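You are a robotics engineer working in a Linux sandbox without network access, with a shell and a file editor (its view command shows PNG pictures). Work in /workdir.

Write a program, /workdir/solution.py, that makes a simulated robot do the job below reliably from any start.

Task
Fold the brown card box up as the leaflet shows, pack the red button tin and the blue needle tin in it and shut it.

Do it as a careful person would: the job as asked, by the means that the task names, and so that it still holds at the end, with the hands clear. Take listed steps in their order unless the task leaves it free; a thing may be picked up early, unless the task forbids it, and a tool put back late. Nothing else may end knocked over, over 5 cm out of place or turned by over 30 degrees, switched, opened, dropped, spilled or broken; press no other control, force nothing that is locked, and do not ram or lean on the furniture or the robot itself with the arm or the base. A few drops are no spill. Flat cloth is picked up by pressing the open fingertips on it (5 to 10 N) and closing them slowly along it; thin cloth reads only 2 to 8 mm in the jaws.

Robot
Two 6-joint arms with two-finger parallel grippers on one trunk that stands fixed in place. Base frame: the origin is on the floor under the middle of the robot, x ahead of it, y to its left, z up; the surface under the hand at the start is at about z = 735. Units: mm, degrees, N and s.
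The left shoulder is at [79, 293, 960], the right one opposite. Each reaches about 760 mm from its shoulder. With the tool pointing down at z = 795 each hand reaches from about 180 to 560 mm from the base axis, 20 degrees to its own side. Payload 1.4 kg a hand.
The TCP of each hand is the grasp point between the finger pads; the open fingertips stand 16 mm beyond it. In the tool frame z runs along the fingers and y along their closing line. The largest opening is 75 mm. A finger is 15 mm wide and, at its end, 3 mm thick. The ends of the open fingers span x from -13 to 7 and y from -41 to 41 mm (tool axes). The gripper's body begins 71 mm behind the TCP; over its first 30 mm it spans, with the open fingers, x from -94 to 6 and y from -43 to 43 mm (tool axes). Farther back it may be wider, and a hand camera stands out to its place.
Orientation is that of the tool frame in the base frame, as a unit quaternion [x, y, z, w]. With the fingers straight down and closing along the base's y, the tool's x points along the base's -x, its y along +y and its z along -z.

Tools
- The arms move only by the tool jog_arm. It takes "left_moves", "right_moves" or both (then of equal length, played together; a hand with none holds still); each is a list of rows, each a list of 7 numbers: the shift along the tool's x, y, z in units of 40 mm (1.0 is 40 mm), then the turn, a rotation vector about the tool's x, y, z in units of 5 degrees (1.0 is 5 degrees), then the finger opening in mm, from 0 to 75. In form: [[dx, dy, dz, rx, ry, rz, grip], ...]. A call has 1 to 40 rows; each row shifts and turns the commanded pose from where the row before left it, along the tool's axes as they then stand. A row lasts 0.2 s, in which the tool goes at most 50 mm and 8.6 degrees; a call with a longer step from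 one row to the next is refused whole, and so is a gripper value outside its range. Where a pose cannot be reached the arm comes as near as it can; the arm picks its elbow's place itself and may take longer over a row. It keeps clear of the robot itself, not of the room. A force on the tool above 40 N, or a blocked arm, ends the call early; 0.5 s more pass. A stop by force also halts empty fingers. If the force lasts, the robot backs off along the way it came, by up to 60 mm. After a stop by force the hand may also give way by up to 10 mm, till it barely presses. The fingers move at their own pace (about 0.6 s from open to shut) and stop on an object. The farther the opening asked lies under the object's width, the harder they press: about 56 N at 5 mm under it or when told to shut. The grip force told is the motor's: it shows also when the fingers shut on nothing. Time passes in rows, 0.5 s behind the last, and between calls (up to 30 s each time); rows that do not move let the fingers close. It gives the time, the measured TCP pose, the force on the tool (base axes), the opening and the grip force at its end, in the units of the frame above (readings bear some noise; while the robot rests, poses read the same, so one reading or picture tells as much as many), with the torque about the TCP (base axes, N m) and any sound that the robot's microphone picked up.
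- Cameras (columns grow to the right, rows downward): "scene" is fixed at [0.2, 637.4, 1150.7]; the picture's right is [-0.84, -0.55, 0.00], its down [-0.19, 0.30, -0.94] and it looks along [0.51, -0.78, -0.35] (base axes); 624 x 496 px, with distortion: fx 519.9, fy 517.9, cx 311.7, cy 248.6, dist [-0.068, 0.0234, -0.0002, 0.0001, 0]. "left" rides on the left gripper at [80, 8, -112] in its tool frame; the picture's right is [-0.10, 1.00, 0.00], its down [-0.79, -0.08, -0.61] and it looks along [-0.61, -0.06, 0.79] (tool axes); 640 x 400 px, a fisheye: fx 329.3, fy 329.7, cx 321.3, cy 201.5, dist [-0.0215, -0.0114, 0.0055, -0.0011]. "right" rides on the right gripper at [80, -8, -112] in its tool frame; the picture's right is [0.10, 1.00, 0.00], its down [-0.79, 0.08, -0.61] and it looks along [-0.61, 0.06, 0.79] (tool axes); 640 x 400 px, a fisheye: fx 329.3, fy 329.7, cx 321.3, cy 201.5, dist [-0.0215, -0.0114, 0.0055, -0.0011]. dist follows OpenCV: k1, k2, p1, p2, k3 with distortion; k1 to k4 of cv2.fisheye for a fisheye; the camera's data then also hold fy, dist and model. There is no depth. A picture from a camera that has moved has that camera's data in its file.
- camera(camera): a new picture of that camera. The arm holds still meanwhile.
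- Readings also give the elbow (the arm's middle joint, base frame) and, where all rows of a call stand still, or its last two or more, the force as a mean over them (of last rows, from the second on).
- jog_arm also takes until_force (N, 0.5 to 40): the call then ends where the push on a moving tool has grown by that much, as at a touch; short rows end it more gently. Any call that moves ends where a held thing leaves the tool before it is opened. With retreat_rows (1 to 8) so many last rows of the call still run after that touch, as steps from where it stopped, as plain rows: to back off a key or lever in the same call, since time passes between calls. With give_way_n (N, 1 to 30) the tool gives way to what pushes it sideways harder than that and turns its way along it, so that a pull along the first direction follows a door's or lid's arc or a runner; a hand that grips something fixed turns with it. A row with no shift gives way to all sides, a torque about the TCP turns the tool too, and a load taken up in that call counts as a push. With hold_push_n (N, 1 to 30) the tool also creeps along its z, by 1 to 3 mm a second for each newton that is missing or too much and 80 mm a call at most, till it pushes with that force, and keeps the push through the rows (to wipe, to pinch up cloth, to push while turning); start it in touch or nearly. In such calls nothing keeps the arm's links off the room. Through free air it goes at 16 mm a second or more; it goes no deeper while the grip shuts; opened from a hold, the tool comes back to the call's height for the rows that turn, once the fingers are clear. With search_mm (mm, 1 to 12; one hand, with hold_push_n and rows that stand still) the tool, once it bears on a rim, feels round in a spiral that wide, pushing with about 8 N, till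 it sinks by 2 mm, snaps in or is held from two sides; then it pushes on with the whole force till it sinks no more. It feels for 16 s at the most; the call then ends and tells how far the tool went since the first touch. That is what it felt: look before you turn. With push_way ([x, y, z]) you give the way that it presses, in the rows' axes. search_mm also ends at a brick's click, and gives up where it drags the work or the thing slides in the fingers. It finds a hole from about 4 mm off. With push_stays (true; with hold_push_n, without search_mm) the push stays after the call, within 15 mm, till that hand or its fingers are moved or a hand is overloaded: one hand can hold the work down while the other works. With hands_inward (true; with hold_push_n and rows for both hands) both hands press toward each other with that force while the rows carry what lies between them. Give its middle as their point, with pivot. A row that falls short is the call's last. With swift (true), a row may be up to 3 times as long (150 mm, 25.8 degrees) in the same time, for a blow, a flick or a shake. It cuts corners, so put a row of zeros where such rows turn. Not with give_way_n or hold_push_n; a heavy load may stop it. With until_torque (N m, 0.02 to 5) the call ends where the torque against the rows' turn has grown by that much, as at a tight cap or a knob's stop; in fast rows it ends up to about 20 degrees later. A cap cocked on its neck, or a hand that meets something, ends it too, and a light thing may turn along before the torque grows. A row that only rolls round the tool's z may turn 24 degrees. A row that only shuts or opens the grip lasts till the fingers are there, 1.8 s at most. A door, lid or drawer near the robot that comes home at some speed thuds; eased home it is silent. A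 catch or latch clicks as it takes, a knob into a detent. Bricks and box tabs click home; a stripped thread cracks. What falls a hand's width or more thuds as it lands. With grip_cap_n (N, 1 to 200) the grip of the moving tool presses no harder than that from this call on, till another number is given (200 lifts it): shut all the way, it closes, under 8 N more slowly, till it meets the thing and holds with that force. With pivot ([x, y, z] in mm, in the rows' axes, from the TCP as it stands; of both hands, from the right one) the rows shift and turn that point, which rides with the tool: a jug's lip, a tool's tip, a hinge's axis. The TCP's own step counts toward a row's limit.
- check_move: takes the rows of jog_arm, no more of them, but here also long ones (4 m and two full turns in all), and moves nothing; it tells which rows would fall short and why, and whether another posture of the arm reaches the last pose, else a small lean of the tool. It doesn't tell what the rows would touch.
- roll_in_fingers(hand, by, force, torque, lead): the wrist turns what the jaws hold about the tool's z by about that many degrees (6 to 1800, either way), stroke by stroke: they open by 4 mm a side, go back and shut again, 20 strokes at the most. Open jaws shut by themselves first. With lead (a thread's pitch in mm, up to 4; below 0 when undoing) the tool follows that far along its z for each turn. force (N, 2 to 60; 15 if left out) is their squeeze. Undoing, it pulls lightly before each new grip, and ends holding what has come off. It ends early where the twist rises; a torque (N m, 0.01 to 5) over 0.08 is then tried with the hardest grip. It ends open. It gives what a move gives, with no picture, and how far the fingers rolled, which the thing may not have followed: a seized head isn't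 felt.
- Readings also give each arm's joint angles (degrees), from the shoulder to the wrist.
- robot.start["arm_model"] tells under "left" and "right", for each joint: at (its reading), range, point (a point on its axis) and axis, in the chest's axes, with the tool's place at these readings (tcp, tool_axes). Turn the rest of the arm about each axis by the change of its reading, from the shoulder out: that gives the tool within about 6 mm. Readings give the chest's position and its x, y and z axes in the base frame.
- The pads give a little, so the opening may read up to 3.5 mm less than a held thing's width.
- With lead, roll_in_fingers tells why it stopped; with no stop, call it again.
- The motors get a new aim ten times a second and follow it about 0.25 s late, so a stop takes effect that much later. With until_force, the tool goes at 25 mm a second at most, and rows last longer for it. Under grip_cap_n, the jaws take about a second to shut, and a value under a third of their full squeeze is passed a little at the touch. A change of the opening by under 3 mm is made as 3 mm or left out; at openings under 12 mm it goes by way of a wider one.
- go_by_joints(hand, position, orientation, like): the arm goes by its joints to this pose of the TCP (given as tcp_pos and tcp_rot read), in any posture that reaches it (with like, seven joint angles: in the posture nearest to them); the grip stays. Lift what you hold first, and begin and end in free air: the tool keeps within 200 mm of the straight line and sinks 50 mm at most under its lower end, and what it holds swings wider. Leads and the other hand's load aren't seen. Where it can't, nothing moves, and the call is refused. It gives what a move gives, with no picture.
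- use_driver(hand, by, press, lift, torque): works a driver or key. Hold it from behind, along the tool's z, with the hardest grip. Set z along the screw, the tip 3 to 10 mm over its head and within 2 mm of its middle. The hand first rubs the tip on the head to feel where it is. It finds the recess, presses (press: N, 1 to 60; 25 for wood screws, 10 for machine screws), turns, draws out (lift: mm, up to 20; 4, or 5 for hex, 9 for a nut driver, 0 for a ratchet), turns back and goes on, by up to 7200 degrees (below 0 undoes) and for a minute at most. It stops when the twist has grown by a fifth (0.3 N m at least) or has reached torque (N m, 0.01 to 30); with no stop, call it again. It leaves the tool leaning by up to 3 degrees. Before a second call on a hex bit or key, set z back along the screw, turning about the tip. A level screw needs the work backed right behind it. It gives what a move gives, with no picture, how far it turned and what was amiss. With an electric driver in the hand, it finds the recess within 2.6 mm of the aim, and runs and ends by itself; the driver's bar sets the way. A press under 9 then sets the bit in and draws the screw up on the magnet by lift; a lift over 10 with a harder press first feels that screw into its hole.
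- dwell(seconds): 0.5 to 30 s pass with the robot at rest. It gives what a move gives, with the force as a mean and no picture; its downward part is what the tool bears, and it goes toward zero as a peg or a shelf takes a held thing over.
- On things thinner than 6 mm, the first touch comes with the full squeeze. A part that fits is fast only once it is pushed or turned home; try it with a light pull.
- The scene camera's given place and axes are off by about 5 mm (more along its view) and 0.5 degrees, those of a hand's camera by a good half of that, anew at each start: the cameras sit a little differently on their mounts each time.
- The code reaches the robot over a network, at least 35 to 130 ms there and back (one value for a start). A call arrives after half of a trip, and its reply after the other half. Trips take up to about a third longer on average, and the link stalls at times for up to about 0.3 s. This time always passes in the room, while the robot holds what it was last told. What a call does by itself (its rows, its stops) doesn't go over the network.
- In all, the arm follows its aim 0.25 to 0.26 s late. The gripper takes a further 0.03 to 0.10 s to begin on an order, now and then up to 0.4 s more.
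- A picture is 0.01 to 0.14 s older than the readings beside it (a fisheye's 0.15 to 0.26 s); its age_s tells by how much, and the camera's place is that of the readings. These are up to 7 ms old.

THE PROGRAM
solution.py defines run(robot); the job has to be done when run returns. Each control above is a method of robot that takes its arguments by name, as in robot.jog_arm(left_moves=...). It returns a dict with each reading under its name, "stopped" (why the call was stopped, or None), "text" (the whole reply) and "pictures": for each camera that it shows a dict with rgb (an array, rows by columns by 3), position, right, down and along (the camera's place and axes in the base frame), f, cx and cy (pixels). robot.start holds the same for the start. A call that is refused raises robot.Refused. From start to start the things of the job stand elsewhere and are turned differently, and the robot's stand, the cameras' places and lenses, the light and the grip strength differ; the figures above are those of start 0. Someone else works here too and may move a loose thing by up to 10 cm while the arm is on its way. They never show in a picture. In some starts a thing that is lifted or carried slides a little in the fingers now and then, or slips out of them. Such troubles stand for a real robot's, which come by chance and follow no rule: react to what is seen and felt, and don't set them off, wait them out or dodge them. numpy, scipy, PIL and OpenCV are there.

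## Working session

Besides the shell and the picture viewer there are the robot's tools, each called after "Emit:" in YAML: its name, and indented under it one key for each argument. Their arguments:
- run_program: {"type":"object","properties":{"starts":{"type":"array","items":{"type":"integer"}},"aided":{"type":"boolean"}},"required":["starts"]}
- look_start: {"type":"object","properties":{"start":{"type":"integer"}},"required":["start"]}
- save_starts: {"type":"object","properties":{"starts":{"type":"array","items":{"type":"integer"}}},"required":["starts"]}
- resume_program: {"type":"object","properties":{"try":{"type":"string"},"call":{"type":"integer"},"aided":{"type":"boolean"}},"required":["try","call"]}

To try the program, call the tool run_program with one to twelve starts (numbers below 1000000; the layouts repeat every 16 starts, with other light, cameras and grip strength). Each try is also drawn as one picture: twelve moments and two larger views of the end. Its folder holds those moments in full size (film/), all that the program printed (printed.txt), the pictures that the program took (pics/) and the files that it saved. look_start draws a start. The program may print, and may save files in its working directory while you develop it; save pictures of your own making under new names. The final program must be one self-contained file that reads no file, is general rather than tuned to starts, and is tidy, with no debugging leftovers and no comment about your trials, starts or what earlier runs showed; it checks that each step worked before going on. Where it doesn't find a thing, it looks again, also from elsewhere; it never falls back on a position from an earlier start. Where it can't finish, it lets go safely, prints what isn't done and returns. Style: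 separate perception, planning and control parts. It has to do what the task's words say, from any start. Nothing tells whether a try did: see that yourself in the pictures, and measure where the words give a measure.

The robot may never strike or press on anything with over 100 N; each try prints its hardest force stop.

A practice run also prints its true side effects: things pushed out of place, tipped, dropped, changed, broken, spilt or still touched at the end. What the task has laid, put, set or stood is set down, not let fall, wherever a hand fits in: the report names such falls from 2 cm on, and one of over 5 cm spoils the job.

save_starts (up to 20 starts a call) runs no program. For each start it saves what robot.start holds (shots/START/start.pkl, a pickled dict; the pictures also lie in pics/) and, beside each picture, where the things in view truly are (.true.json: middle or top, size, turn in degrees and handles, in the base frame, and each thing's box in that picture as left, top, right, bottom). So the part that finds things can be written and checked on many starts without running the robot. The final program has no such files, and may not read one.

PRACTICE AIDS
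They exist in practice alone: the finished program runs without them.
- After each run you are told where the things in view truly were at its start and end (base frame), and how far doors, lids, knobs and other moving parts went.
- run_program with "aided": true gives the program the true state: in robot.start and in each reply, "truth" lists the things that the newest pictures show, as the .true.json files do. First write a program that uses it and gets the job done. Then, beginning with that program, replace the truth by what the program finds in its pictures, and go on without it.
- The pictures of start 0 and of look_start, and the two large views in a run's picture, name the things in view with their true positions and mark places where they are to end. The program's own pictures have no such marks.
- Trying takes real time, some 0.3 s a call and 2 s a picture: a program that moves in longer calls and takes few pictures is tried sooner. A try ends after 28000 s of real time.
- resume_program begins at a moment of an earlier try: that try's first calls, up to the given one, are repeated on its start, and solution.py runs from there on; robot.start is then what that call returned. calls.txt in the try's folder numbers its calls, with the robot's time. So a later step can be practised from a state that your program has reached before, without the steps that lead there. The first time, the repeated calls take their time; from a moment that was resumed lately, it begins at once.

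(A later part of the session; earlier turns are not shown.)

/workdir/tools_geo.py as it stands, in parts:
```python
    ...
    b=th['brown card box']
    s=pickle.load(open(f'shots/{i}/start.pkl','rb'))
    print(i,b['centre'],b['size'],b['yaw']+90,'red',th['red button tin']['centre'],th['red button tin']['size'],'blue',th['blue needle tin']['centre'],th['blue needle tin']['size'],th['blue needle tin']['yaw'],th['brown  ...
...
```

View /workdir/v/b.png

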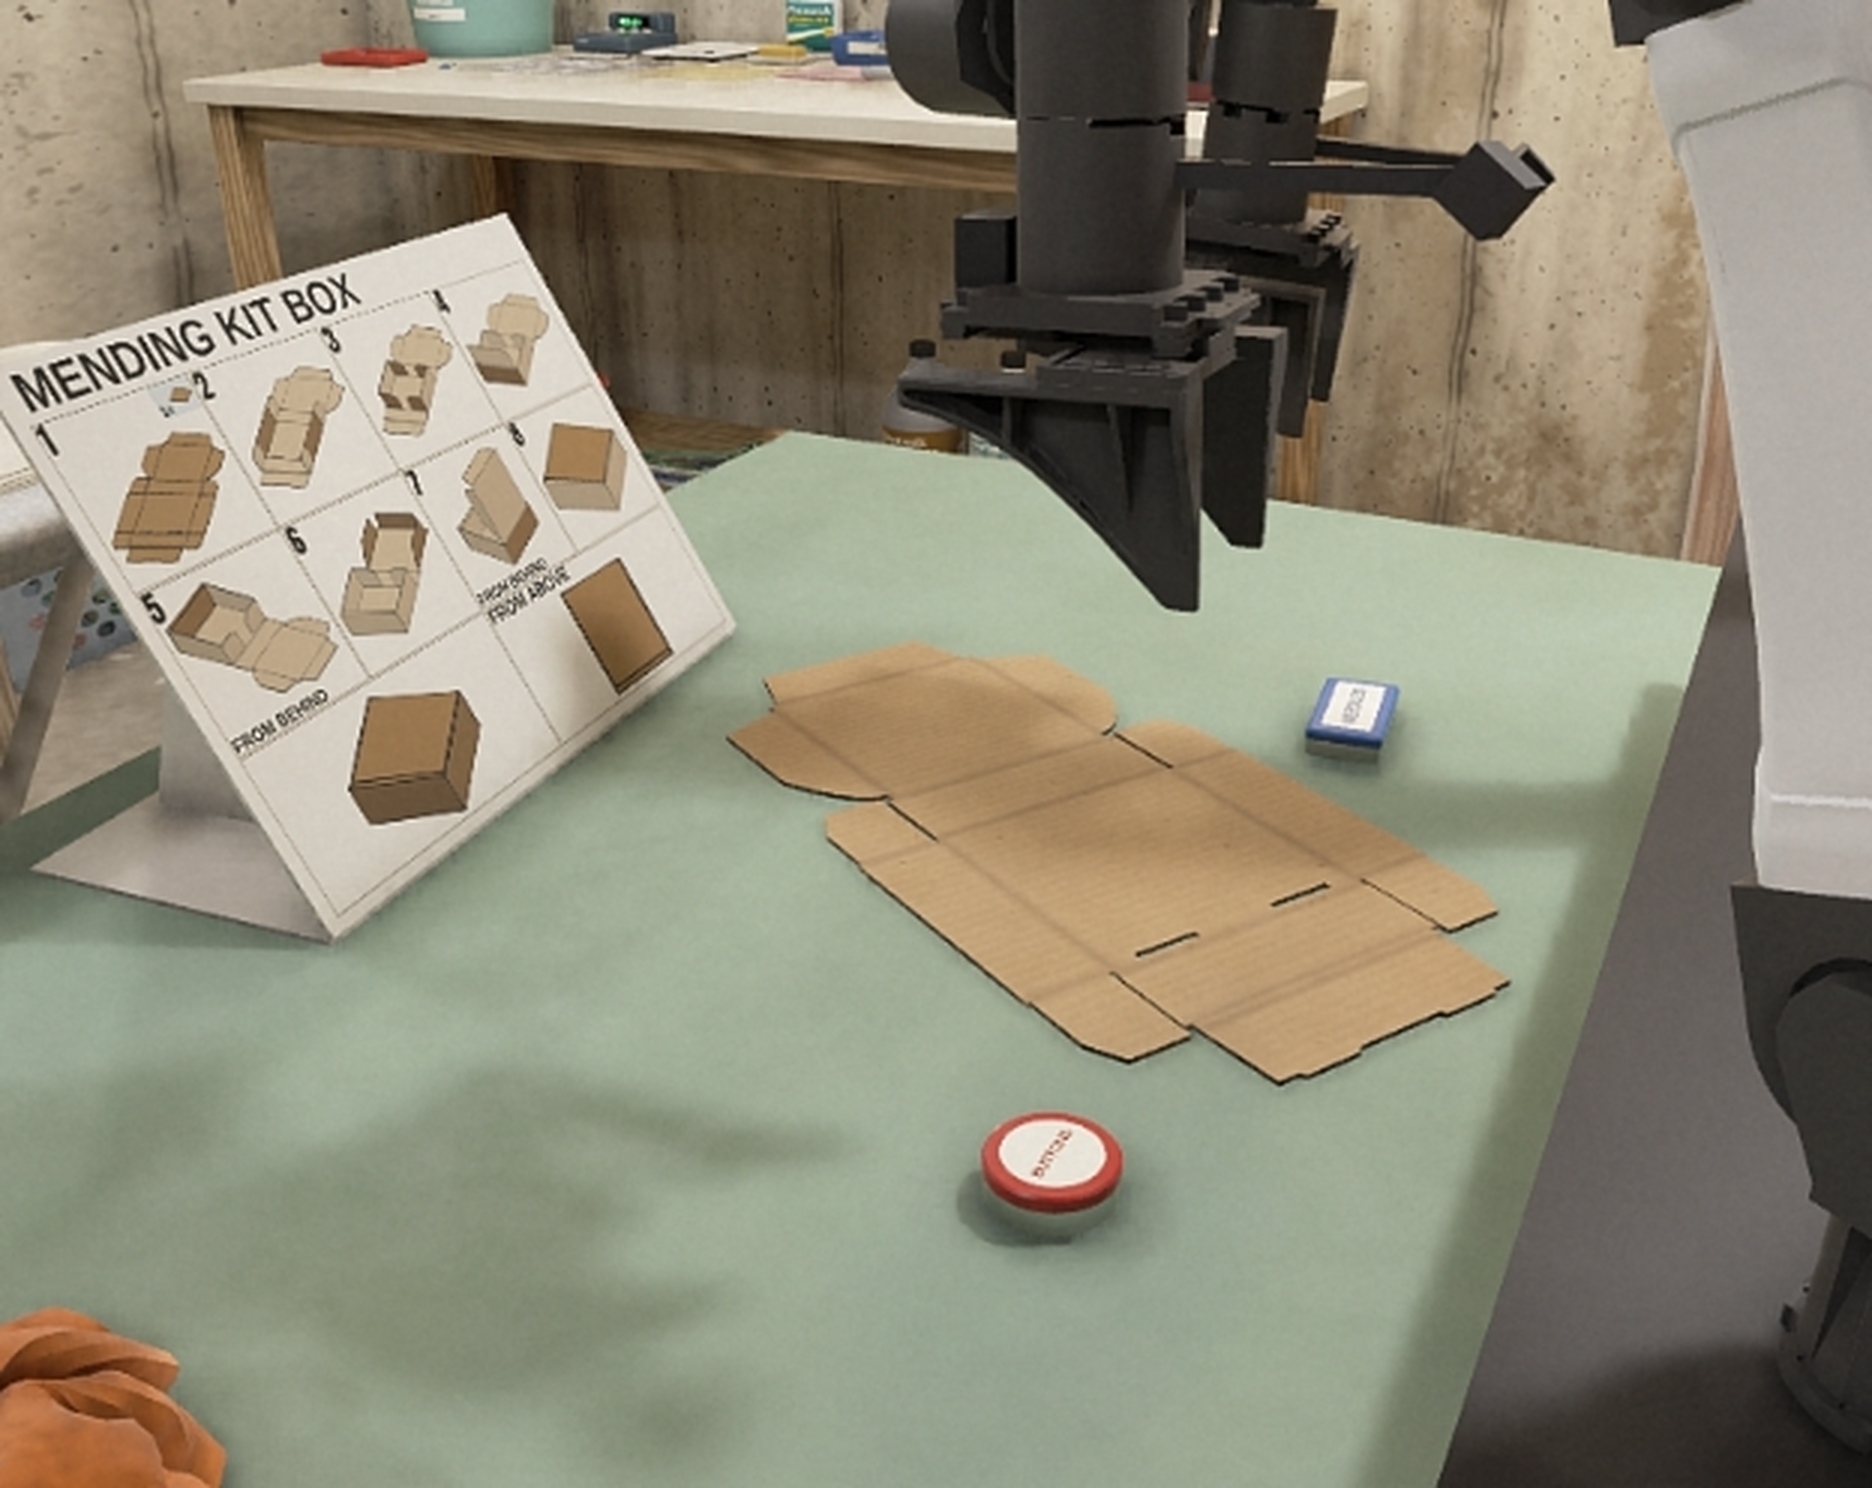

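```bash
cd /workdir; mkdir -p dev; cat > dev/base0.py <<'E'
import numpy as np, pickle, time
from scipy.spatial.transform import Rotation as Rot
np.set_printoptions(suppress=True, precision=1, linewidth=200)
DOWN=np.diag([-1.,1,-1])
def rot(ax,deg): 
    v=np.zeros(3); v['xyz'.index(ax)]=np.radians(deg); return Rot.from_rotvec(v).as_matrix()
class Rig:
    def __init__(s,robot):
        s.r=robot; s.last=robot.start; s.log=[]
        s.cmd={h:s.pose(h) for h in('left','right')}
        s.grip={h:75. for h in('left','right')}
    def pose(s,h): return np.array(s.last[h+'_tcp_pos'],float),Rot.from_quat(s.last[h+'_tcp_rot']).as_matrix()
    def rows(s,h,p,R,g,n):
        p0,R0=s.cmd[h]; w=Rot.from_matrix(R0.T@R).as_rotvec(); out=[]
        for k in range(n):
            Rk=R0@Rot.from_rotvec(w*k/n).as_matrix()
            out.append([*(Rk.T@(p-p0)/n/40),*(np.degrees(w)/n/5),g])
        return [[float(x) for x in r] for r in out]
    def move(s,tg,step=30,**kw):
        n=1
        for h,(p,R,g) in tg.items():
            p0,R0=s.cmd[h]
            n=max(n,int(np.ceil(np.linalg.norm(np.array(p)-p0)/step)),int(np.ceil(np.degrees(Rot.from_matrix(R0.T@R).magnitude())/7)))
        a={h+'_moves':s.rows(h,np.array(p,float),R,g,n) for h,(p,R,g) in tg.items()}
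        t=time.time()
        s.last=s.r.jog_arm(**a,**kw)
        for h,(p,R,g) in tg.items():
            s.cmd[h]=(np.array(p,float),R); pm,Rm=s.pose(h)
            print(h,'t',s.last['clock'],'cmd',np.array(p),'err',pm-p,np.degrees(Rot.from_matrix(Rm@R.T).as_rotvec()),'F',s.last[h+'_force'],'q',s.last[h+'_joint angles'],s.last['stopped'],list(s.last.get('pictures',{})),round(time.time()-t,1))
        return s.last
    def pic(s,c):
        r=s.r.camera(camera=c); s.log.append(r); return r
E
cat dev/base0.py - > solution.py <<'E'
def run(robot):
    g=Rig(robot)
    print([a for a in dir(robot) if not a.startswith('_')])
    r=g.move({'left':([400,100,950],rot('z',-20)@DOWN,75)})
    print(r['text']); print(r.keys())
    r=g.pic('left'); print(r['text']); print(r.keys()); print(r.get('truth'))
    for k in range(3): g.move({'left':([400,100,950],rot('z',-20)@DOWN,75)})
    g.move({'left':([420,60,900],rot('z',-33)@rot('y',15)@DOWN,75)})
    g.pic('left')
    g.move({'left':([330,110,830],rot('z',-33)@rot('y',25)@DOWN,75)})
    g.pic('left')
    g.move({'left':([330,200,950],DOWN,75)})
    g.move({'right':([520,-100,860],rot('z',0)@rot('y',0)@DOWN,75)})
    g.pic('right')
    g.move({'right':([620,-60,960],rot('z',10)@rot('y',-40)@DOWN,75)})
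    g.pic('right')
    g.pic('scene')
    pickle.dump(g.log,open('log.pkl','wb'))
E
```

```text
(no output)
```

Emit:
run_program:
  starts: [0]
  aided: true

```text
start 0: the program ran to its end; ended at 13 s after 15 calls; force stops 0; side effects: none; picture: runs/002_start0/film.png
truly, at the start (base frame, mm): brown card box middle [432.0, 23.0, 736.0], turned -123.0 degrees; red button tin middle [431.0, 241.0, 744.0], turned -92.0 degrees; brown card box inside top [433.0, 22.0, 738.0], turned -123.0 degrees; blue needle tin middle [398.0, -252.0, 744.0], turned -105.0 degrees; brown card box left front ear middle [402.0, 164.0, 736.0], turned to -0.0 degrees (shut 90.0, open 0.0); brown card box inner wall middle [301.0, 109.0, 736.0], turned to 0.0 degrees (shut 90.0, open 0.0); brown card box wall top middle [324.0, 94.0, 736.0], turned to -0.0 degrees (shut 90.0, open 0.0); brown card box front wall middle [347.0, 79.0, 736.0], turned to -0.0 degrees (shut 90.0, open 0.0); brown card box left side middle [487.0, 107.0, 736.0], turned to -0.0 degrees (shut 90.0, open 0.0); brown card box right front ear middle [290.0, -5.0, 736.0], turned to -0.0 degrees (shut 90.0, open 0.0); brown card box right side middle [376.0, -62.0, 736.0], turned to -0.0 degrees (shut 90.0, open 0.0); brown card box left back ear middle [571.0, 52.0, 736.0], turned to 0.0 degrees (shut 90.0, open 0.0); brown card box back wall middle [516.0, -33.0, 736.0], turned to -0.0 degrees (shut 90.0, open 0.0); brown card box right back ear middle [460.0, -117.0, 736.0], turned to 0.0 degrees (shut 90.0, open 0.0); brown card box left lid wing middle [649.0, -12.0, 736.0], turned to 0.0 degrees (shut 90.0, open 0.0); brown card box lid middle [596.0, -86.0, 736.0], turned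 to 0.0 degrees (shut 90.0, open 0.0)
truly, at the end (base frame, mm): brown card box middle [432.0, 23.0, 736.0], turned -123.0 degrees; red button tin middle [431.0, 241.0, 744.0], turned -92.0 degrees; brown card box inside top [433.0, 22.0, 738.0], turned -123.0 degrees; blue needle tin middle [398.0, -252.0, 744.0], turned -105.0 degrees; brown card box lid middle [596.0, -86.0, 736.0], turned to 0.0 degrees (shut 90.0, open 0.0); brown card box inner wall middle [301.0, 109.0, 736.0], turned to 0.0 degrees (shut 90.0, open 0.0); brown card box right lid wing middle [549.0, -163.0, 736.0], turned to 0.0 degrees (shut 90.0, open 0.0); brown card box lid flap middle [672.0, -136.0, 736.0], turned to 0.0 degrees (shut 90.0, open 0.0); brown card box left lid wing middle [649.0, -12.0, 736.0], turned to 0.0 degrees (shut 90.0, open 0.0); brown card box back wall middle [516.0, -33.0, 736.0], turned to -0.0 degrees (shut 90.0, open 0.0); brown card box left front ear middle [402.0, 164.0, 736.0], turned to -0.0 degrees (shut 90.0, open 0.0); brown card box wall top middle [324.0, 94.0, 736.0], turned to -0.0 degrees (shut 90.0, open 0.0); brown card box front wall middle [347.0, 79.0, 736.0], turned to -0.0 degrees (shut 90.0, open 0.0); brown card box right back ear middle [460.0, -117.0, 736.0], turned to 0.0 degrees (shut 90.0, open 0.0); brown card box left back ear middle [571.0, 52.0, 736.0], turned to 0.0 degrees (shut 90.0, open 0.0); brown card box right front ear middle [290.0, -5.0, 736.0], turned to -0.0 degrees (shut 90.0, open 0.0)
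truly, parts that move: brown card box left front ear turns from 90 (shut) to 0 (open) degrees: -0 at the start, -0 to -0 on the way, -0 at the end; brown card box inner wall turns from 90 (shut) to 0 (open) degrees: 0 at the start, 0 to 0 on the way, 0 at the end; brown card box wall top turns from 90 (shut) to 0 (open) degrees: -0 at the start, -0 to -0 on the way, -0 at the end; brown card box front wall turns from 90 (shut) to 0 (open) degrees: -0 at the start, -0 to -0 on the way, -0 at the end; brown card box left side turns from 90 (shut) to 0 (open) degrees: -0 at the start, -0 to -0 on the way, -0 at the end; brown card box right front ear turns from 90 (shut) to 0 (open) degrees: -0 at the start, -0 to -0 on the way, -0 at the end; brown card box right side turns from 90 (shut) to 0 (open) degrees: -0 at the start, -0 to -0 on the way, -0 at the end; brown card box left back ear turns from 90 (shut) to 0 (open) degrees: 0 at the start, 0 to 0 on the way, 0 at the end
 'axis': [0.55, 0.83, 0.0], 'pivot': [314.0, -22.0, 736.0], 'now': -0.0, 'shut_open': [90.0, 0.0]}, {'name': 'brown card box right side', 'centre': [376.0, -62.0, 736.0], 'moves': 'turns', 'axis': [-0.83, 0.55, 0.0], 'pivot': [389.0, -41.0, 736.0], 'now': -0.0, 'shut_open': [90.0, 0.0]}, {'name': 'brown card box back wall', 'centre': [516.0, -33.0, 736.0], 'moves': 'turns', 'axis': [-0.55, -0.83, 0.0], 'pivot': [496.0, -19.0, 736.0], 'now': -0.0, 'shut_open': [90.0, 0.0]}, {'name': 'brown card box left back ear', 'centre': [571.0, 52.0, 736.0], 'handles': [[583.0, 32.0, 736.0]], 'moves': 'turns', 'axis': [-0.55, -0.83, 0.0], 'pivot': [549.0, 67.0, 736.0], 'now': 0.0, 'shut_open': [90.0, 0.0]}, {'name': 'brown card box right back ear', 'centre': [460.0, -117.0, 736.0], 'handles': [[480.0, -125.0, 736.0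]], 'moves': 'turns', 'axis': [-0.55, -0.83, 0.0], 'pivot': [437.0, -102.0, 736.0], 'now': 0.0, 'shut_open': [90.0, 0.0]}, {'name': 'brown card box lid', 'centre': [596.0, -86.0, 736.0], 'moves': 'turns', 'axis': [-0.55, -0.83, 0.0], 'pivot': [536.0, -46.0, 736.0], 'now': 0.0, 'shut_open': [90.0, 0.0]}, {'name': 'brown card box left lid wing', 'centre': [649.0, -12.0, 736.0], 'handles': [[666.0, -6.0, 736.0]], 'moves': 'turns', 'axis': [0.83, -0.55, 0.0], 'pivot': [636.0, -26.0, 736.0], 'now': 0.0, 'shut_open': [90.0, 0.0]}]
left t 2.0 cmd [400 100 950] err [-0.3 -1.  -0.2] [-0.6 -0.   0.4] F [-5.2, 2.5, -0.9] q [29.3, 38.9, 0.0, 59.1, 81.7, 89.5, 9.7] None [] 0.5
left t 2.7 cmd [400 100 950] err [-0.3 -1.  -0.2] [-0.6 -0.   0.4] F [-5.3, 3.1, -1.8] q [29.3, 38.9, 0.0, 59.1, 81.7, 89.5, 9.7] None [] 0.5
left t 3.5 cmd [400 100 950] err [-0.3 -1.  -0.2] [-0.6 -0.   0.4] F [-4.6, 2.6, -2.3] q [29.3, 38.9, 0.0, 59.1, 81.7, 89.5, 9.7] None [] 0.5
left t 4.2 cmd [420  60 900] err [-15.2  28.2  34.4] [-5.3 -9.8  9.5] F [-6.0, 3.9, -2.1] q [30.6, 47.4, 0.0, 49.0, 87.5, 89.5, 7.2] None [] 0.6
left t 5.9 cmd [330 110 830] err [-8.6  9.1 16.3] [-4.6 -9.4  8.8] F [4.6, -2.1, -0.8] q [32.6, 39.1, 0.0, 87.2, 68.1, 88.3, 8.4] None [] 1.1
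left t 7.7 cmd [330 200 950] err [-41.   15.9   3.8] [-4.8 -9.8  8.8] F [2.6, -0.3, 0.0] q [15.1, -7.3, 0.0, 116.7, 59.8, 88.7, 24.1] None [] 1.2
right t 11.2 cmd [ 520 -100  860] err [-20.4 -28.7  11.7] [ 0.3 -0.6  0.3] F [-6.2, -1.9, -0.6] q [19.5, 66.9, 0.0, 25.6, 86.8, 89.9, 19.2] None [] 2.4
right t 13.1 cmd [620 -60 960] err [-23.5 -28.4   9.2] [-0.1  0.5 -0.2] F [8.9, 4.3, 1.5] q [23.2, 46.6, 0.0, 47.6, 47.1, 98.5, 10.4] None [] 1.2
```

```bash
cd /workdir; ls runs/002_start0 runs/002_start0/*/; head -c 2500 runs/002_start0/printed.txt; cat runs/002_start0/calls.txt | cut -c1-200 | head -5; cat > dev/mont.py <<'E'
import sys
from PIL import Image
# mont.py out cols scale files...
out,cols,sc=sys.argv[1],int(sys.argv[2]),float(sys.argv[3]); fs=sys.argv[4:]
ims=[]
for f in fs:
    f,*c=f.split(':'); im=Image.open(f).convert('RGB')
    if c: im=im.crop(tuple(map(int,c[0].split(','))))
    ims.append(im.resize((int(im.width*sc),int(im.height*sc)),Image.LANCZOS))
w=max(i.width for i in ims);h=max(i.height for i in ims)
W=Image.new('RGB',(w*cols,h*((len(ims)+cols-1)//cols)))
for k,i in enumerate(ims): W.paste(i,(w*(k%cols),h*(k//cols)))
W.save(out)
E
python3 dev/mont.py v/a.png 2 1.25 runs/002_start0/pics/*.png
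```

```text
runs/002_start0:
calls.txt
film
film.png
log.pkl
pics
printed.txt
solution.py

runs/002_start0/film/:
00_0s.png
01_0s.png
02_6s.png
03_6s.png
04_6s.png
05_11s.png
06_11s.png
07_13s.png
08_13s.png
09_13s.png
10_13s.png
11_13s.png

runs/002_start0/pics/:
000_left.json
000_left.png
000_right.json
000_right.png
000_scene.json
000_scene.png
002_left.json
002_left.png
007_left.json
007_left.png
010_left.json
010_left.png
014_right.json
014_right.png
016_right.json
016_right.png
017_scene.json
017_scene.png
['Refused', 'start']
left t 1.2 cmd [400 100 950] err [-0.6 -0.7 -0.2] [-0.5  0.1  0.3] F [-5.9, 3.3, -1.7] q [29.3, 38.9, 0.0, 59.1, 81.8, 89.5, 9.6] None [] 0.9
clock: 1.2
left_tcp_pos: [399.4, 99.3, 949.8]
left_tcp_rot: [0.171, 0.985, -0.004, 0.0]
left_force: [-5.9, 3.3, -1.7]
left_torque: [-0.04, -0.04, 0.04]
left_gripper_width: 74.9
left_finger_force: 0.1
left_joint angles: [29.3, 38.9, 0.0, 59.1, 81.8, 89.5, 9.6]
left_elbow: [222.0, 209.0, 1164.9]
right_tcp_pos: [264.2, -458.9, 989.0]
right_tcp_rot: [0.003, 1.0, -0.003, -0.001]
right_force: [-0.5, -0.6, 0.2]
right_torque: [-0.03, -0.04, 0.0]
right_gripper_width: 74.9
right_finger_force: 0.0
right_joint angles: [-32.4, 4.8, 0.0, 97.6, 77.6, 90.4, -32.1]
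right_elbow: [95.9, -323.1, 1223.1]
left joints allow a turn about the tool's z of: [130.0, -110.0]
chest position: [0.2, 0.0, 960.1]
chest axes: [[1.0, 0.0, 0.0], [0.0, 1.0, 0.0], [0.0, 0.0, 1.0]]
dict_keys(['stopped', 'text', 'clock', 'left_tcp_pos', 'left_tcp_rot', 'left_force', 'left_torque', 'left_gripper_width', 'left_finger_force', 'left_joint angles', 'left_elbow', 'right_tcp_pos', 'right_tcp_rot', 'right_force', 'right_torque', 'right_gripper_width', 'right_finger_force', 'right_joint angles', 'right_elbow', "left joints allow a turn about the tool's z of", 'chest position', 'chest axes', 'truth', 'pictures'])
taken
dict_keys(['stopped', 'text', 'taken', 'truth', 'pictures'])
[{'name': 'brown card box', 'centre': [432.0, 23.0, 736.0], 'size': [153.0, 153.0, 3.0], 'yaw': -123.0, 'tilt': 0, 'foot_top_z': [735.0, 738.0]}, {'name': 'red button tin', 'centre': [431.0, 241.0, 744.0], 'size': [54.0, 54.0, 19.0], 'yaw': -92.0, 'tilt': 0, 'foot_top_z': [735.0, 754.0]}, {'name': 'brown card box inside', 'top': [433.0, 22.0, 738.0], 'size': [126.0, 116.0], 'yaw': -123.0}, {'name': 'blue needle tin', 'centre': [398.0, -252.0, 744.0], 'size': [80.0, 44.0, 18.0], 'yaw': -105.0, 'tilt': 0, 'foot_top_z': [735.0, 753.0]}, {'name': 'brown card box front wall', 'centre': [347.0, 79.0, 736.0], 'moves': 'turns', 'axis': [0.55, 0.83, 0.0], 'pivot': [368.0, 65.0, 736.0], 'now': -0.0, 'shut_open': [90.0, 0.0]}, {'name': 'brown card box left front ear', 'centre': [402.0, 164.0, 736.0], 'handles': [[377.0, 168.0, 736.0]], 'moves': 'turns', 'axis': [0.55, 0.83, 0.0], 'pivot': [427.0, 148.0, 736.0], 'now': -0.0, 'shut_open': [90.0, 0.0]}, {'name': 'brown card box wall top', 'centre': [324.0, 94.0, 736.0], 'moves': 'turns', 'axis': [0.55, 0.83, 0.0], 'pivot': [327.0, 92.01 1.2 s jog_arm
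2 1.2 s camera
3 2.0 s jog_arm
4 2.7 s jog_arm
5 3.5 s jog_arm
```

View /workdir/v/a.png

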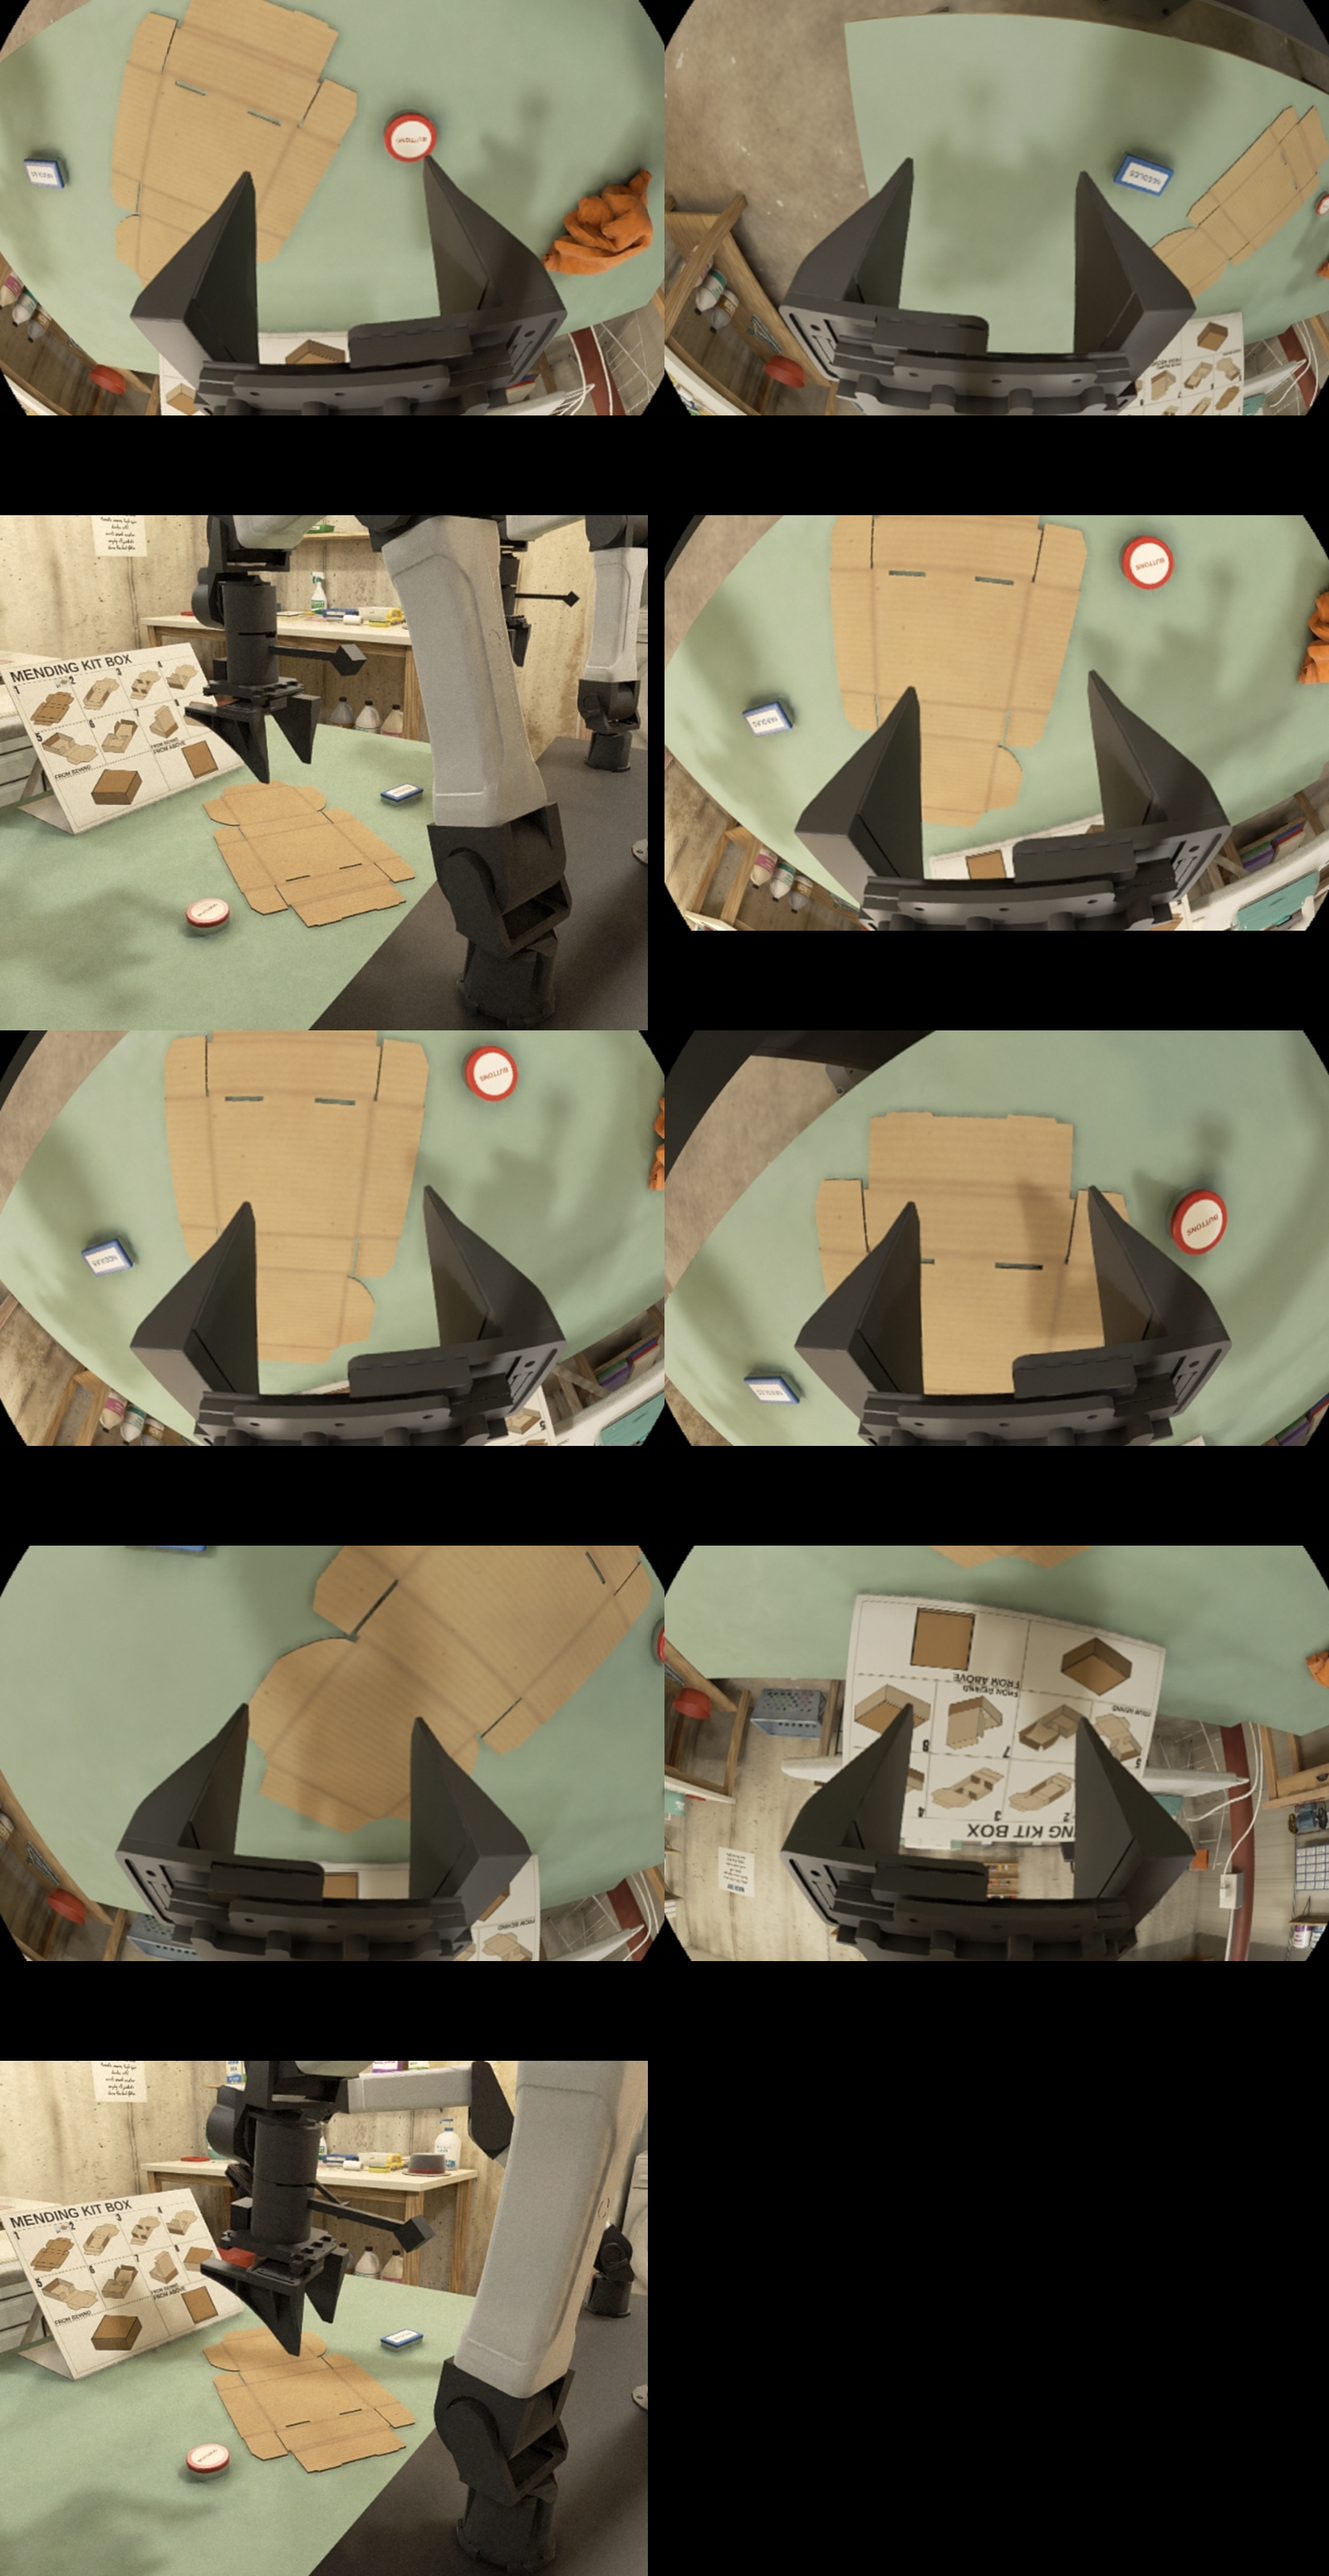

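```bash
cd /workdir; cat > dev/rect0.py <<'E'
import numpy as np, cv2, json, pickle
from scipy.spatial.transform import Rotation as Rot
from scipy.optimize import least_squares
def proj(c,P,d=np.zeros(6)):
    R=Rot.from_rotvec(d[3:]).as_matrix()@np.array([c['right'],c['down'],c['along']]).T
    q=(P-np.array(c['position'])-d[:3])@R; k=c['dist']
    if c['model']=='fisheye':
        r=np.hypot(q[...,0],q[...,1]); t=np.arctan2(r,q[...,2]); s=t*(1+k[0]*t**2+k[1]*t**4+k[2]*t**6+k[3]*t**8)/np.maximum(r,1e-9)
        x,y=q[...,0]*s,q[...,1]*s
    else:
        x,y=q[...,0]/q[...,2],q[...,1]/q[...,2]; r2=x*x+y*y; s=1+k[0]*r2+k[1]*r2**2
        x,y=x*s+2*k[2]*x*y+k[3]*(r2+2*x*x),y*s+k[2]*(r2+2*y*y)+2*k[3]*x*y
    return np.stack([c['cx']+c['f']*x,c['cy']+c['fy']*y],-1)
S=3
X,Y=np.meshgrid(np.arange(-200,325,1/S),np.arange(140,-140,-1/S))
acc=[];ref=None
for i in [14,5,15,11,9,3,13,1]:
    s=pickle.load(open(f'shots/{i}/start.pkl','rb'));c=s['pictures']['scene']
    b=[t for t in json.load(open(f'shots/{i}/pics/000_scene.true.json'))['things'] if t['name']=='brown card box'][0]
    a=np.radians(b['yaw']+90)
    P=np.stack([b['centre'][0]+X*np.cos(a)-Y*np.sin(a),b['centre'][1]+X*np.sin(a)+Y*np.cos(a),X*0+738],-1)
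    u=proj(c,P).astype(np.float32)
    im=cv2.remap(c['rgb'],u[...,0],u[...,1],cv2.INTER_CUBIC).astype(np.float32)
    f=cv2.GaussianBlur(np.log(im[...,0]+10)-np.log(im[...,1]+10),(0,0),5)
    if ref is None: ref=f;acc.append(im);Ms=[np.eye(3)];continue
    _,M=cv2.findTransformECC(ref,f,np.eye(3,dtype=np.float32),cv2.MOTION_HOMOGRAPHY,(3,100,1e-6))
    Ms.append(M);acc.append(cv2.warpPerspective(im,M,im.shape[1::-1],flags=cv2.INTER_CUBIC+cv2.WARP_INVERSE_MAP,borderMode=1))
m=np.mean(acc,0);m=cv2.warpPerspective(m,np.mean(Ms,0),m.shape[1::-1],borderMode=1)
m=np.clip(m+1.5*(m-cv2.GaussianBlur(m,(0,0),6)),0,255).astype(np.uint8)
np.save('dev/rect.npy',m)
for x in range(-200,325,25):
    cv2.putText(m,str(x),(int((x+200)*S)-12,12),0,.4,(0,0,255))
    for y in range(-125,126,25): cv2.drawMarker(m,(int((x+200)*S),int((140-y)*S)),(0,0,255),0,5)
cv2.imwrite('v/a.png',m[...,::-1])
E
python3 dev/rect0.py
```

```text
(no output)
```

View /workdir/v/a.png

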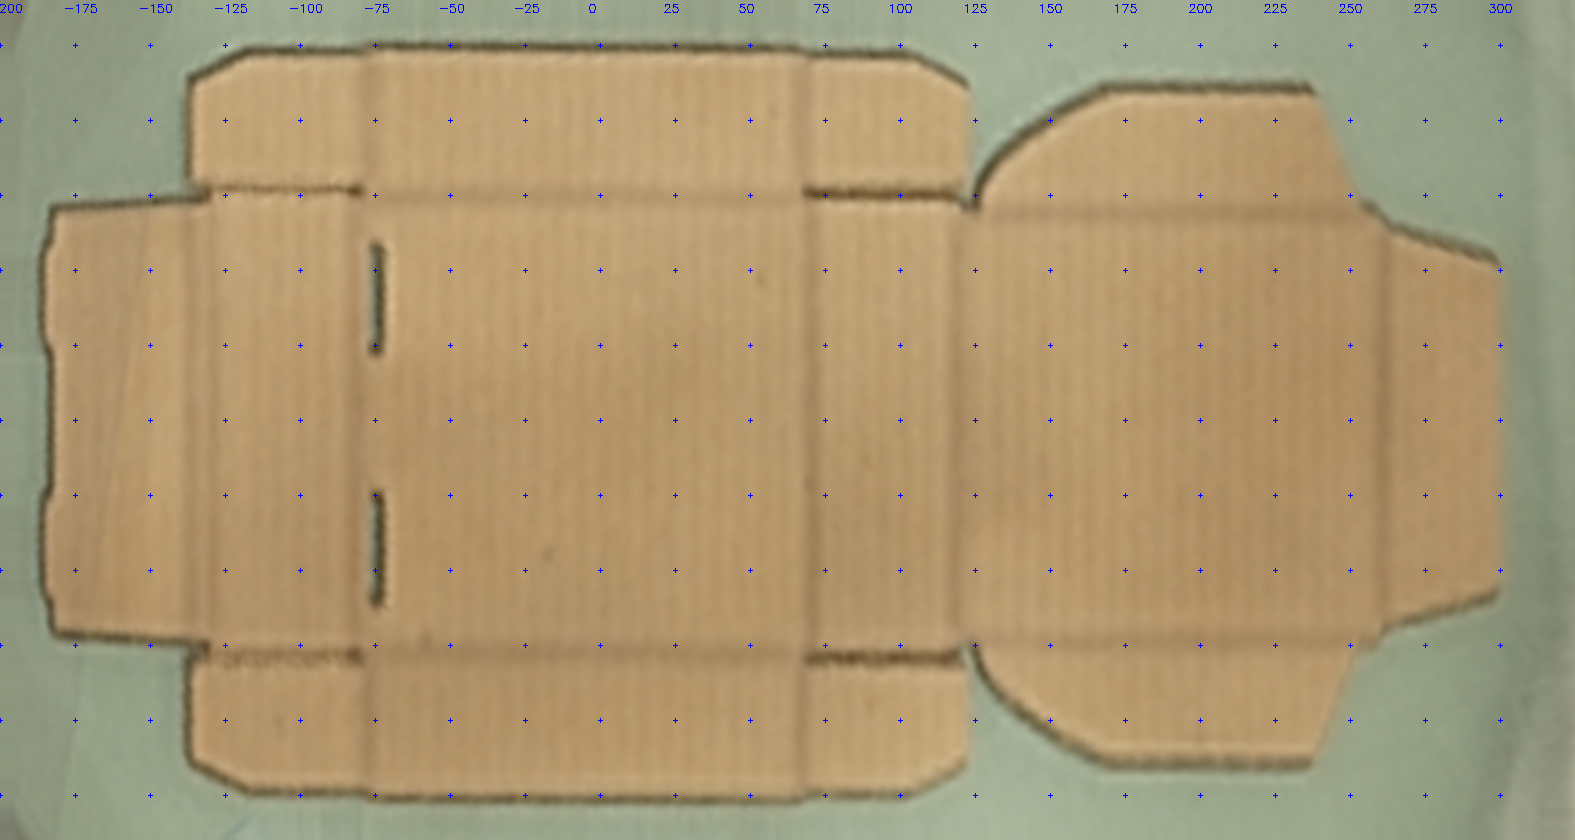

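```bash
cd /workdir; python3 - <<'E'
import pickle,numpy as np
np.set_printoptions(suppress=True,precision=2,linewidth=200)
for i in [0,1,2,3,4,7]:
    s=pickle.load(open(f'shots/{i}/start.pkl','rb'))
    for h in ['left','right']:
        m=s['arm_model'][h];P=np.array(m['point']);A=np.array(m['axis']);q=np.array(m['at']);T=np.array(m['tool_axes']);tcp=np.array(m['tcp'])
        rad=P[1]-P[0];az=np.degrees(np.arctan2(*(P[4]-P[0])[1::-1]));e=np.array([np.cos(np.radians(az)),np.sin(np.radians(az)),0])
        u=P[3]-P[1];f=P[4]-P[3]
        W=P[5]+A[5]*((P[4]-P[5])@A[5]);d=W-P[4]
        el=lambda v:np.degrees(np.arctan2(v[2],v@e))
        print(i,h,q,np.r_[az,np.linalg.norm(u),np.linalg.norm(f),np.linalg.norm(d),el(u)+q[1],el(u)-el(f)-q[3],el(f)-el(d)-q[4]],T@(tcp-W),np.array(s[h+'_tcp_pos']))
E
```

```text
0 left [20.46 19.76  0.01 88.58 71.4  89.54 20.07] [-20.46 263.97 252.17  73.98  89.98 -13.79  13.77] [ 43.97  -0.01 166.37] [354.7 172.4 948. ]
0 right [-32.4    4.81   0.    97.56  77.55  90.39 -32.09] [-32.4  264.03 252.22  73.96  89.99 -13.76  13.76] [ 43.98  -0.01 166.36] [ 264.1 -458.9  989. ]
1 left [-32.52   4.96   0.01 101.28  73.51  90.35 -32.14] [ 32.52 263.99 252.26  73.97  90.   -13.76  13.76] [ 43.96  -0.02 166.32] [264.9 459.4 971.9]
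1 right [-34.18   4.42   0.    98.34  77.27  90.39 -33.98] [-34.19 263.98 252.27  73.98  90.01 -13.75  13.76] [ 44.02  -0.07 166.31] [ 257.1 -464.9  987.5]
2 left [ 0.95  7.19  0.01 98.24 74.54 89.44  0.81] [ -0.96 263.97 252.24  74.03  90.01 -13.76  13.76] [ 43.95  -0.04 166.27] [321.1 293.5 974.2]
2 right [47.42 23.75  0.   75.06 80.77 89.53 47.04] [ 47.43 263.98 252.26  73.99  89.99 -13.78  13.77] [ 44.05  -0.   166.25] [271.7 -19.8 983.5]
3 left [-33.69  25.67   0.01  80.21  73.65  90.43 -33.4 ] [ 33.69 264.02 252.2   73.93  90.02 -13.73  13.75] [ 43.93  -0.04 166.36] [338.6 516.  948.4]
3 right [31.53 16.72  0.   92.64 70.57 89.62 31.26] [ 31.53 263.98 252.27  74.05  89.99 -13.78  13.77] [ 44.04  -0.11 166.27] [ 311.4 -117.8  948. ]
4 left [-23.33   5.42   0.01  99.43  75.3   90.31 -23.04] [ 23.32 263.98 252.14  74.    90.   -13.76  13.76] [ 43.96   0.01 166.31] [288.2 417.7 977.8]
4 right [-43.25   3.     0.    99.82  76.86  90.38 -42.99] [-43.26 263.96 252.3   74.03  90.02 -13.75  13.77] [ 43.99  -0.01 166.3 ] [ 224.5 -497.6  987.5]
7 left [-32.71   4.11   0.01  95.53  80.06  90.41 -32.42] [ 32.72 263.98 252.19  74.    89.99 -13.77  13.76] [ 43.99  -0.05 166.29] [ 261.   458.4 1001.1]
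7 right [17.48 24.99  0.   81.22 73.63 89.65 17.24] [ 17.48 264.02 252.17  74.01  90.   -13.76  13.75] [ 43.94   0.05 166.36] [ 382.1 -184.   948. ]
```

```bash
cd /workdir; cat > dev/a_geom.py <<'E'
import cv2
import numpy as np
from scipy.optimize import least_squares
from scipy.spatial.transform import Rotation

# ---------------------------------------------------------------------------
# Geometry: poses are 4 x 4 matrices, lengths are mm, angles are degrees.
# ---------------------------------------------------------------------------

HANDS = ("left", "right")
SIGN = {"left": 1, "right": -1}
OTHER = {"left": "right", "right": "left"}
EX, EY, EZ = np.eye(3)


def vec(*values):
    return np.array(values, float)


def unit(v):
    v = np.asarray(v, float)
    return v / np.maximum(np.linalg.norm(v, axis=-1, keepdims=True), 1e-9)


def sin(angle):
    return np.sin(np.radians(angle))


def cos(angle):
    return np.cos(np.radians(angle))


def atan2(y, x):
    return np.degrees(np.arctan2(y, x))


def wrap(angle, period=360.0):
    return (angle + period / 2) % period - period / 2


def turn(rotvec):
    return cv2.Rodrigues(np.radians(np.asarray(rotvec, float)))[0]


def turn_of(matrix):
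    return np.degrees(Rotation.from_matrix(matrix[:3, :3]).as_rotvec())


def pose(place=(0, 0, 0), axes=None):
    result = np.eye(4)
    result[:3, 3] = place
    if axes is not None:
        result[:3, :3] = axes
    return result


def inverse(frame):
    return pose(-frame[:3, :3].T @ frame[:3, 3], frame[:3, :3].T)


def apply(frame, points):
    return np.asarray(points, float) @ frame[:3, :3].T + frame[:3, 3]


def about(point, rotvec):
    """The motion that turns about a line through the point."""
    axes = turn(rotvec)
    return pose(point - axes @ point, axes)


def gap(a, b):
    """Shift and turn that lead from pose a to pose b, in the outer axes."""
    return b[:3, 3] - a[:3, 3], turn_of(b[:3, :3] @ a[:3, :3].T)


def blend(a, b, share):
    shift, rotvec = gap(a, b)
    return pose(a[:3, 3] + share * shift, turn(share * rotvec) @ a[:3, :3])


# ---------------------------------------------------------------------------
# Model of the arms
# ---------------------------------------------------------------------------

ARM_ROOT = {hand: vec(60, 300 * SIGN[hand], 960) for hand in HANDS}
SHOULDER_OUT, UPPER_ARM, FOREARM, FOREARM_BEND, WRIST_LINK = 20.0, 264.0, 252.24, 13.76, 74.0
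WRIST_TO_TCP = vec(44, 0, 166.3)
JOINT_LOW = vec(-148, -88, 2, -88, 2, -118)
JOINT_HIGH = vec(173, 118, 175, 88, 178, 118)


def arm_chain(hand, q):
    """Tool pose, and a point on and the direction of each joint's axis."""
    s = SIGN[hand]
    out = vec(cos(q[0]), -s * sin(q[0]), 0)
    across = vec(-out[1], out[0], 0)

    def ray(elevation):
        return cos(elevation) * out + sin(elevation) * EZ

    shoulder = ARM_ROOT[hand] + SHOULDER_OUT * out
    elbow = shoulder + UPPER_ARM * ray(90 - q[1])
    knuckle = elbow + FOREARM * ray(90 - q[1] - q[2] + FOREARM_BEND)
    pitch = 90 - q[1] - q[2] - q[3]
    link, normal = ray(pitch), ray(pitch + 90)
    wrist = knuckle + WRIST_LINK * link
    axes = np.column_stack([-normal, across, link])
    axes = axes @ turn(-s * (q[4] - 90) * EX) @ turn(-s * q[5] * EZ)
    points = np.array([ARM_ROOT[hand], shoulder, elbow, knuckle, wrist, wrist])
    directions = np.array([-s * EZ, across, across, across, s * normal, -s * axes[:, 2]])
    return pose(wrist + axes @ WRIST_TO_TCP, axes), points, directions


def tool_pose(hand, q):
    return arm_chain(hand, q)[0]


def joints_for(hand, tool):
    """Elbow-up joint angles for a tool pose; the elbow's is negative beyond reach."""
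    s = SIGN[hand]
    axes = tool[:3, :3]
    wrist = tool[:3, 3] - axes @ WRIST_TO_TCP - ARM_ROOT[hand]
    heading = atan2(wrist[1], wrist[0])
    out = vec(cos(heading), sin(heading), 0)
    across = vec(-out[1], out[0], 0)
    pitch = wrap(atan2(axes[2, 2], axes[:, 2] @ out) + 60) - 60
    link = cos(pitch) * out + sin(pitch) * EZ
    normal = -sin(pitch) * out + cos(pitch) * EZ
    reach = wrist - WRIST_LINK * link - SHOULDER_OUT * out
    span = np.linalg.norm(reach)
    cosine = (span**2 - UPPER_ARM**2 - FOREARM**2) / (2 * UPPER_ARM * FOREARM)
    bend = np.degrees(np.arccos(np.clip(cosine, -1, 1)))
    lift = atan2(reach[2], reach @ out) + atan2(FOREARM * sin(bend), UPPER_ARM + FOREARM * cos(bend))
    sway = -np.degrees(np.arcsin(np.clip(axes[:, 2] @ across, -1, 1)))
    rest = (np.column_stack([-normal, across, link]) @ turn(sway * EX)).T @ axes
    q = vec(-s * heading, 90 - lift, bend + FOREARM_BEND, lift - bend - FOREARM_BEND - pitch,
            90 - s * sway, -s * atan2(rest[1, 0], rest[0, 0]))
    if cosine > 1:
        q[2] = UPPER_ARM + FOREARM - span
    return q


def joint_margin(hand, tool):
    """Degrees left to the nearest joint limit or to the stretched elbow."""
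    q = joints_for(hand, tool)
    return min((q - JOINT_LOW).min(), (JOINT_HIGH - q).min(), (q[2] - FOREARM_BEND - 10) / 2)


E
cat > dev/t_kin.py <<'E'
exec(open('dev/a_geom.py').read())
import pickle
np.set_printoptions(suppress=True,precision=2,linewidth=200)
for i in [0,1,2]:
    s=pickle.load(open(f'shots/{i}/start.pkl','rb'))
    for h in HANDS:
        m=s['arm_model'][h];q=np.delete(m['at'],2)
        T,P,A=arm_chain(h,q)
        print(T[:3,3]-s[h+'_tcp_pos'],np.abs(T[:3,:3].T-m['tool_axes']).max().round(4),np.abs(A-np.delete(m['axis'],2,0)).max().round(4),joints_for(h,T)-q)
        q=q+np.random.randn(6)*20; print(joints_for(h,tool_pose(h,q))-q)
E
python3 dev/t_kin.py
```

```text
[-0.21  0.19 -0.05] 0.0 0.0 [ 0. -0.  0.  0.  0.  0.]
[ 0.  0.  0.  0. -0.  0.]
[0.07 0.31 0.  ] 0.0001 0.0001 [-0.  0. -0.  0.  0.  0.]
[ 0. -0. -0.  0.  0. -0.]
[ 0.04  0.23 -0.12] 0.0001 0.0 [ 0. -0. -0.  0.  0.  0.]
[ 0.  0. -0.  0.  0.  0.]
[ 0.18 -0.16  0.01] 0.0001 0.0001 [-0.  0. -0.  0.  0. -0.]
[ 0. -0.  0. -0.  0.  0.]
[ 0.13 -0.08  0.06] 0.0002 0.0002 [-0.  0. -0.  0.  0. -0.]
[-0. -0.  0. -0.  0. -0.]
[-0.   -0.22 -0.34] 0.0002 0.0001 [ 0. -0. -0.  0.  0.  0.]
[ 0.  0.  0. -0.  0.  0.]
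```

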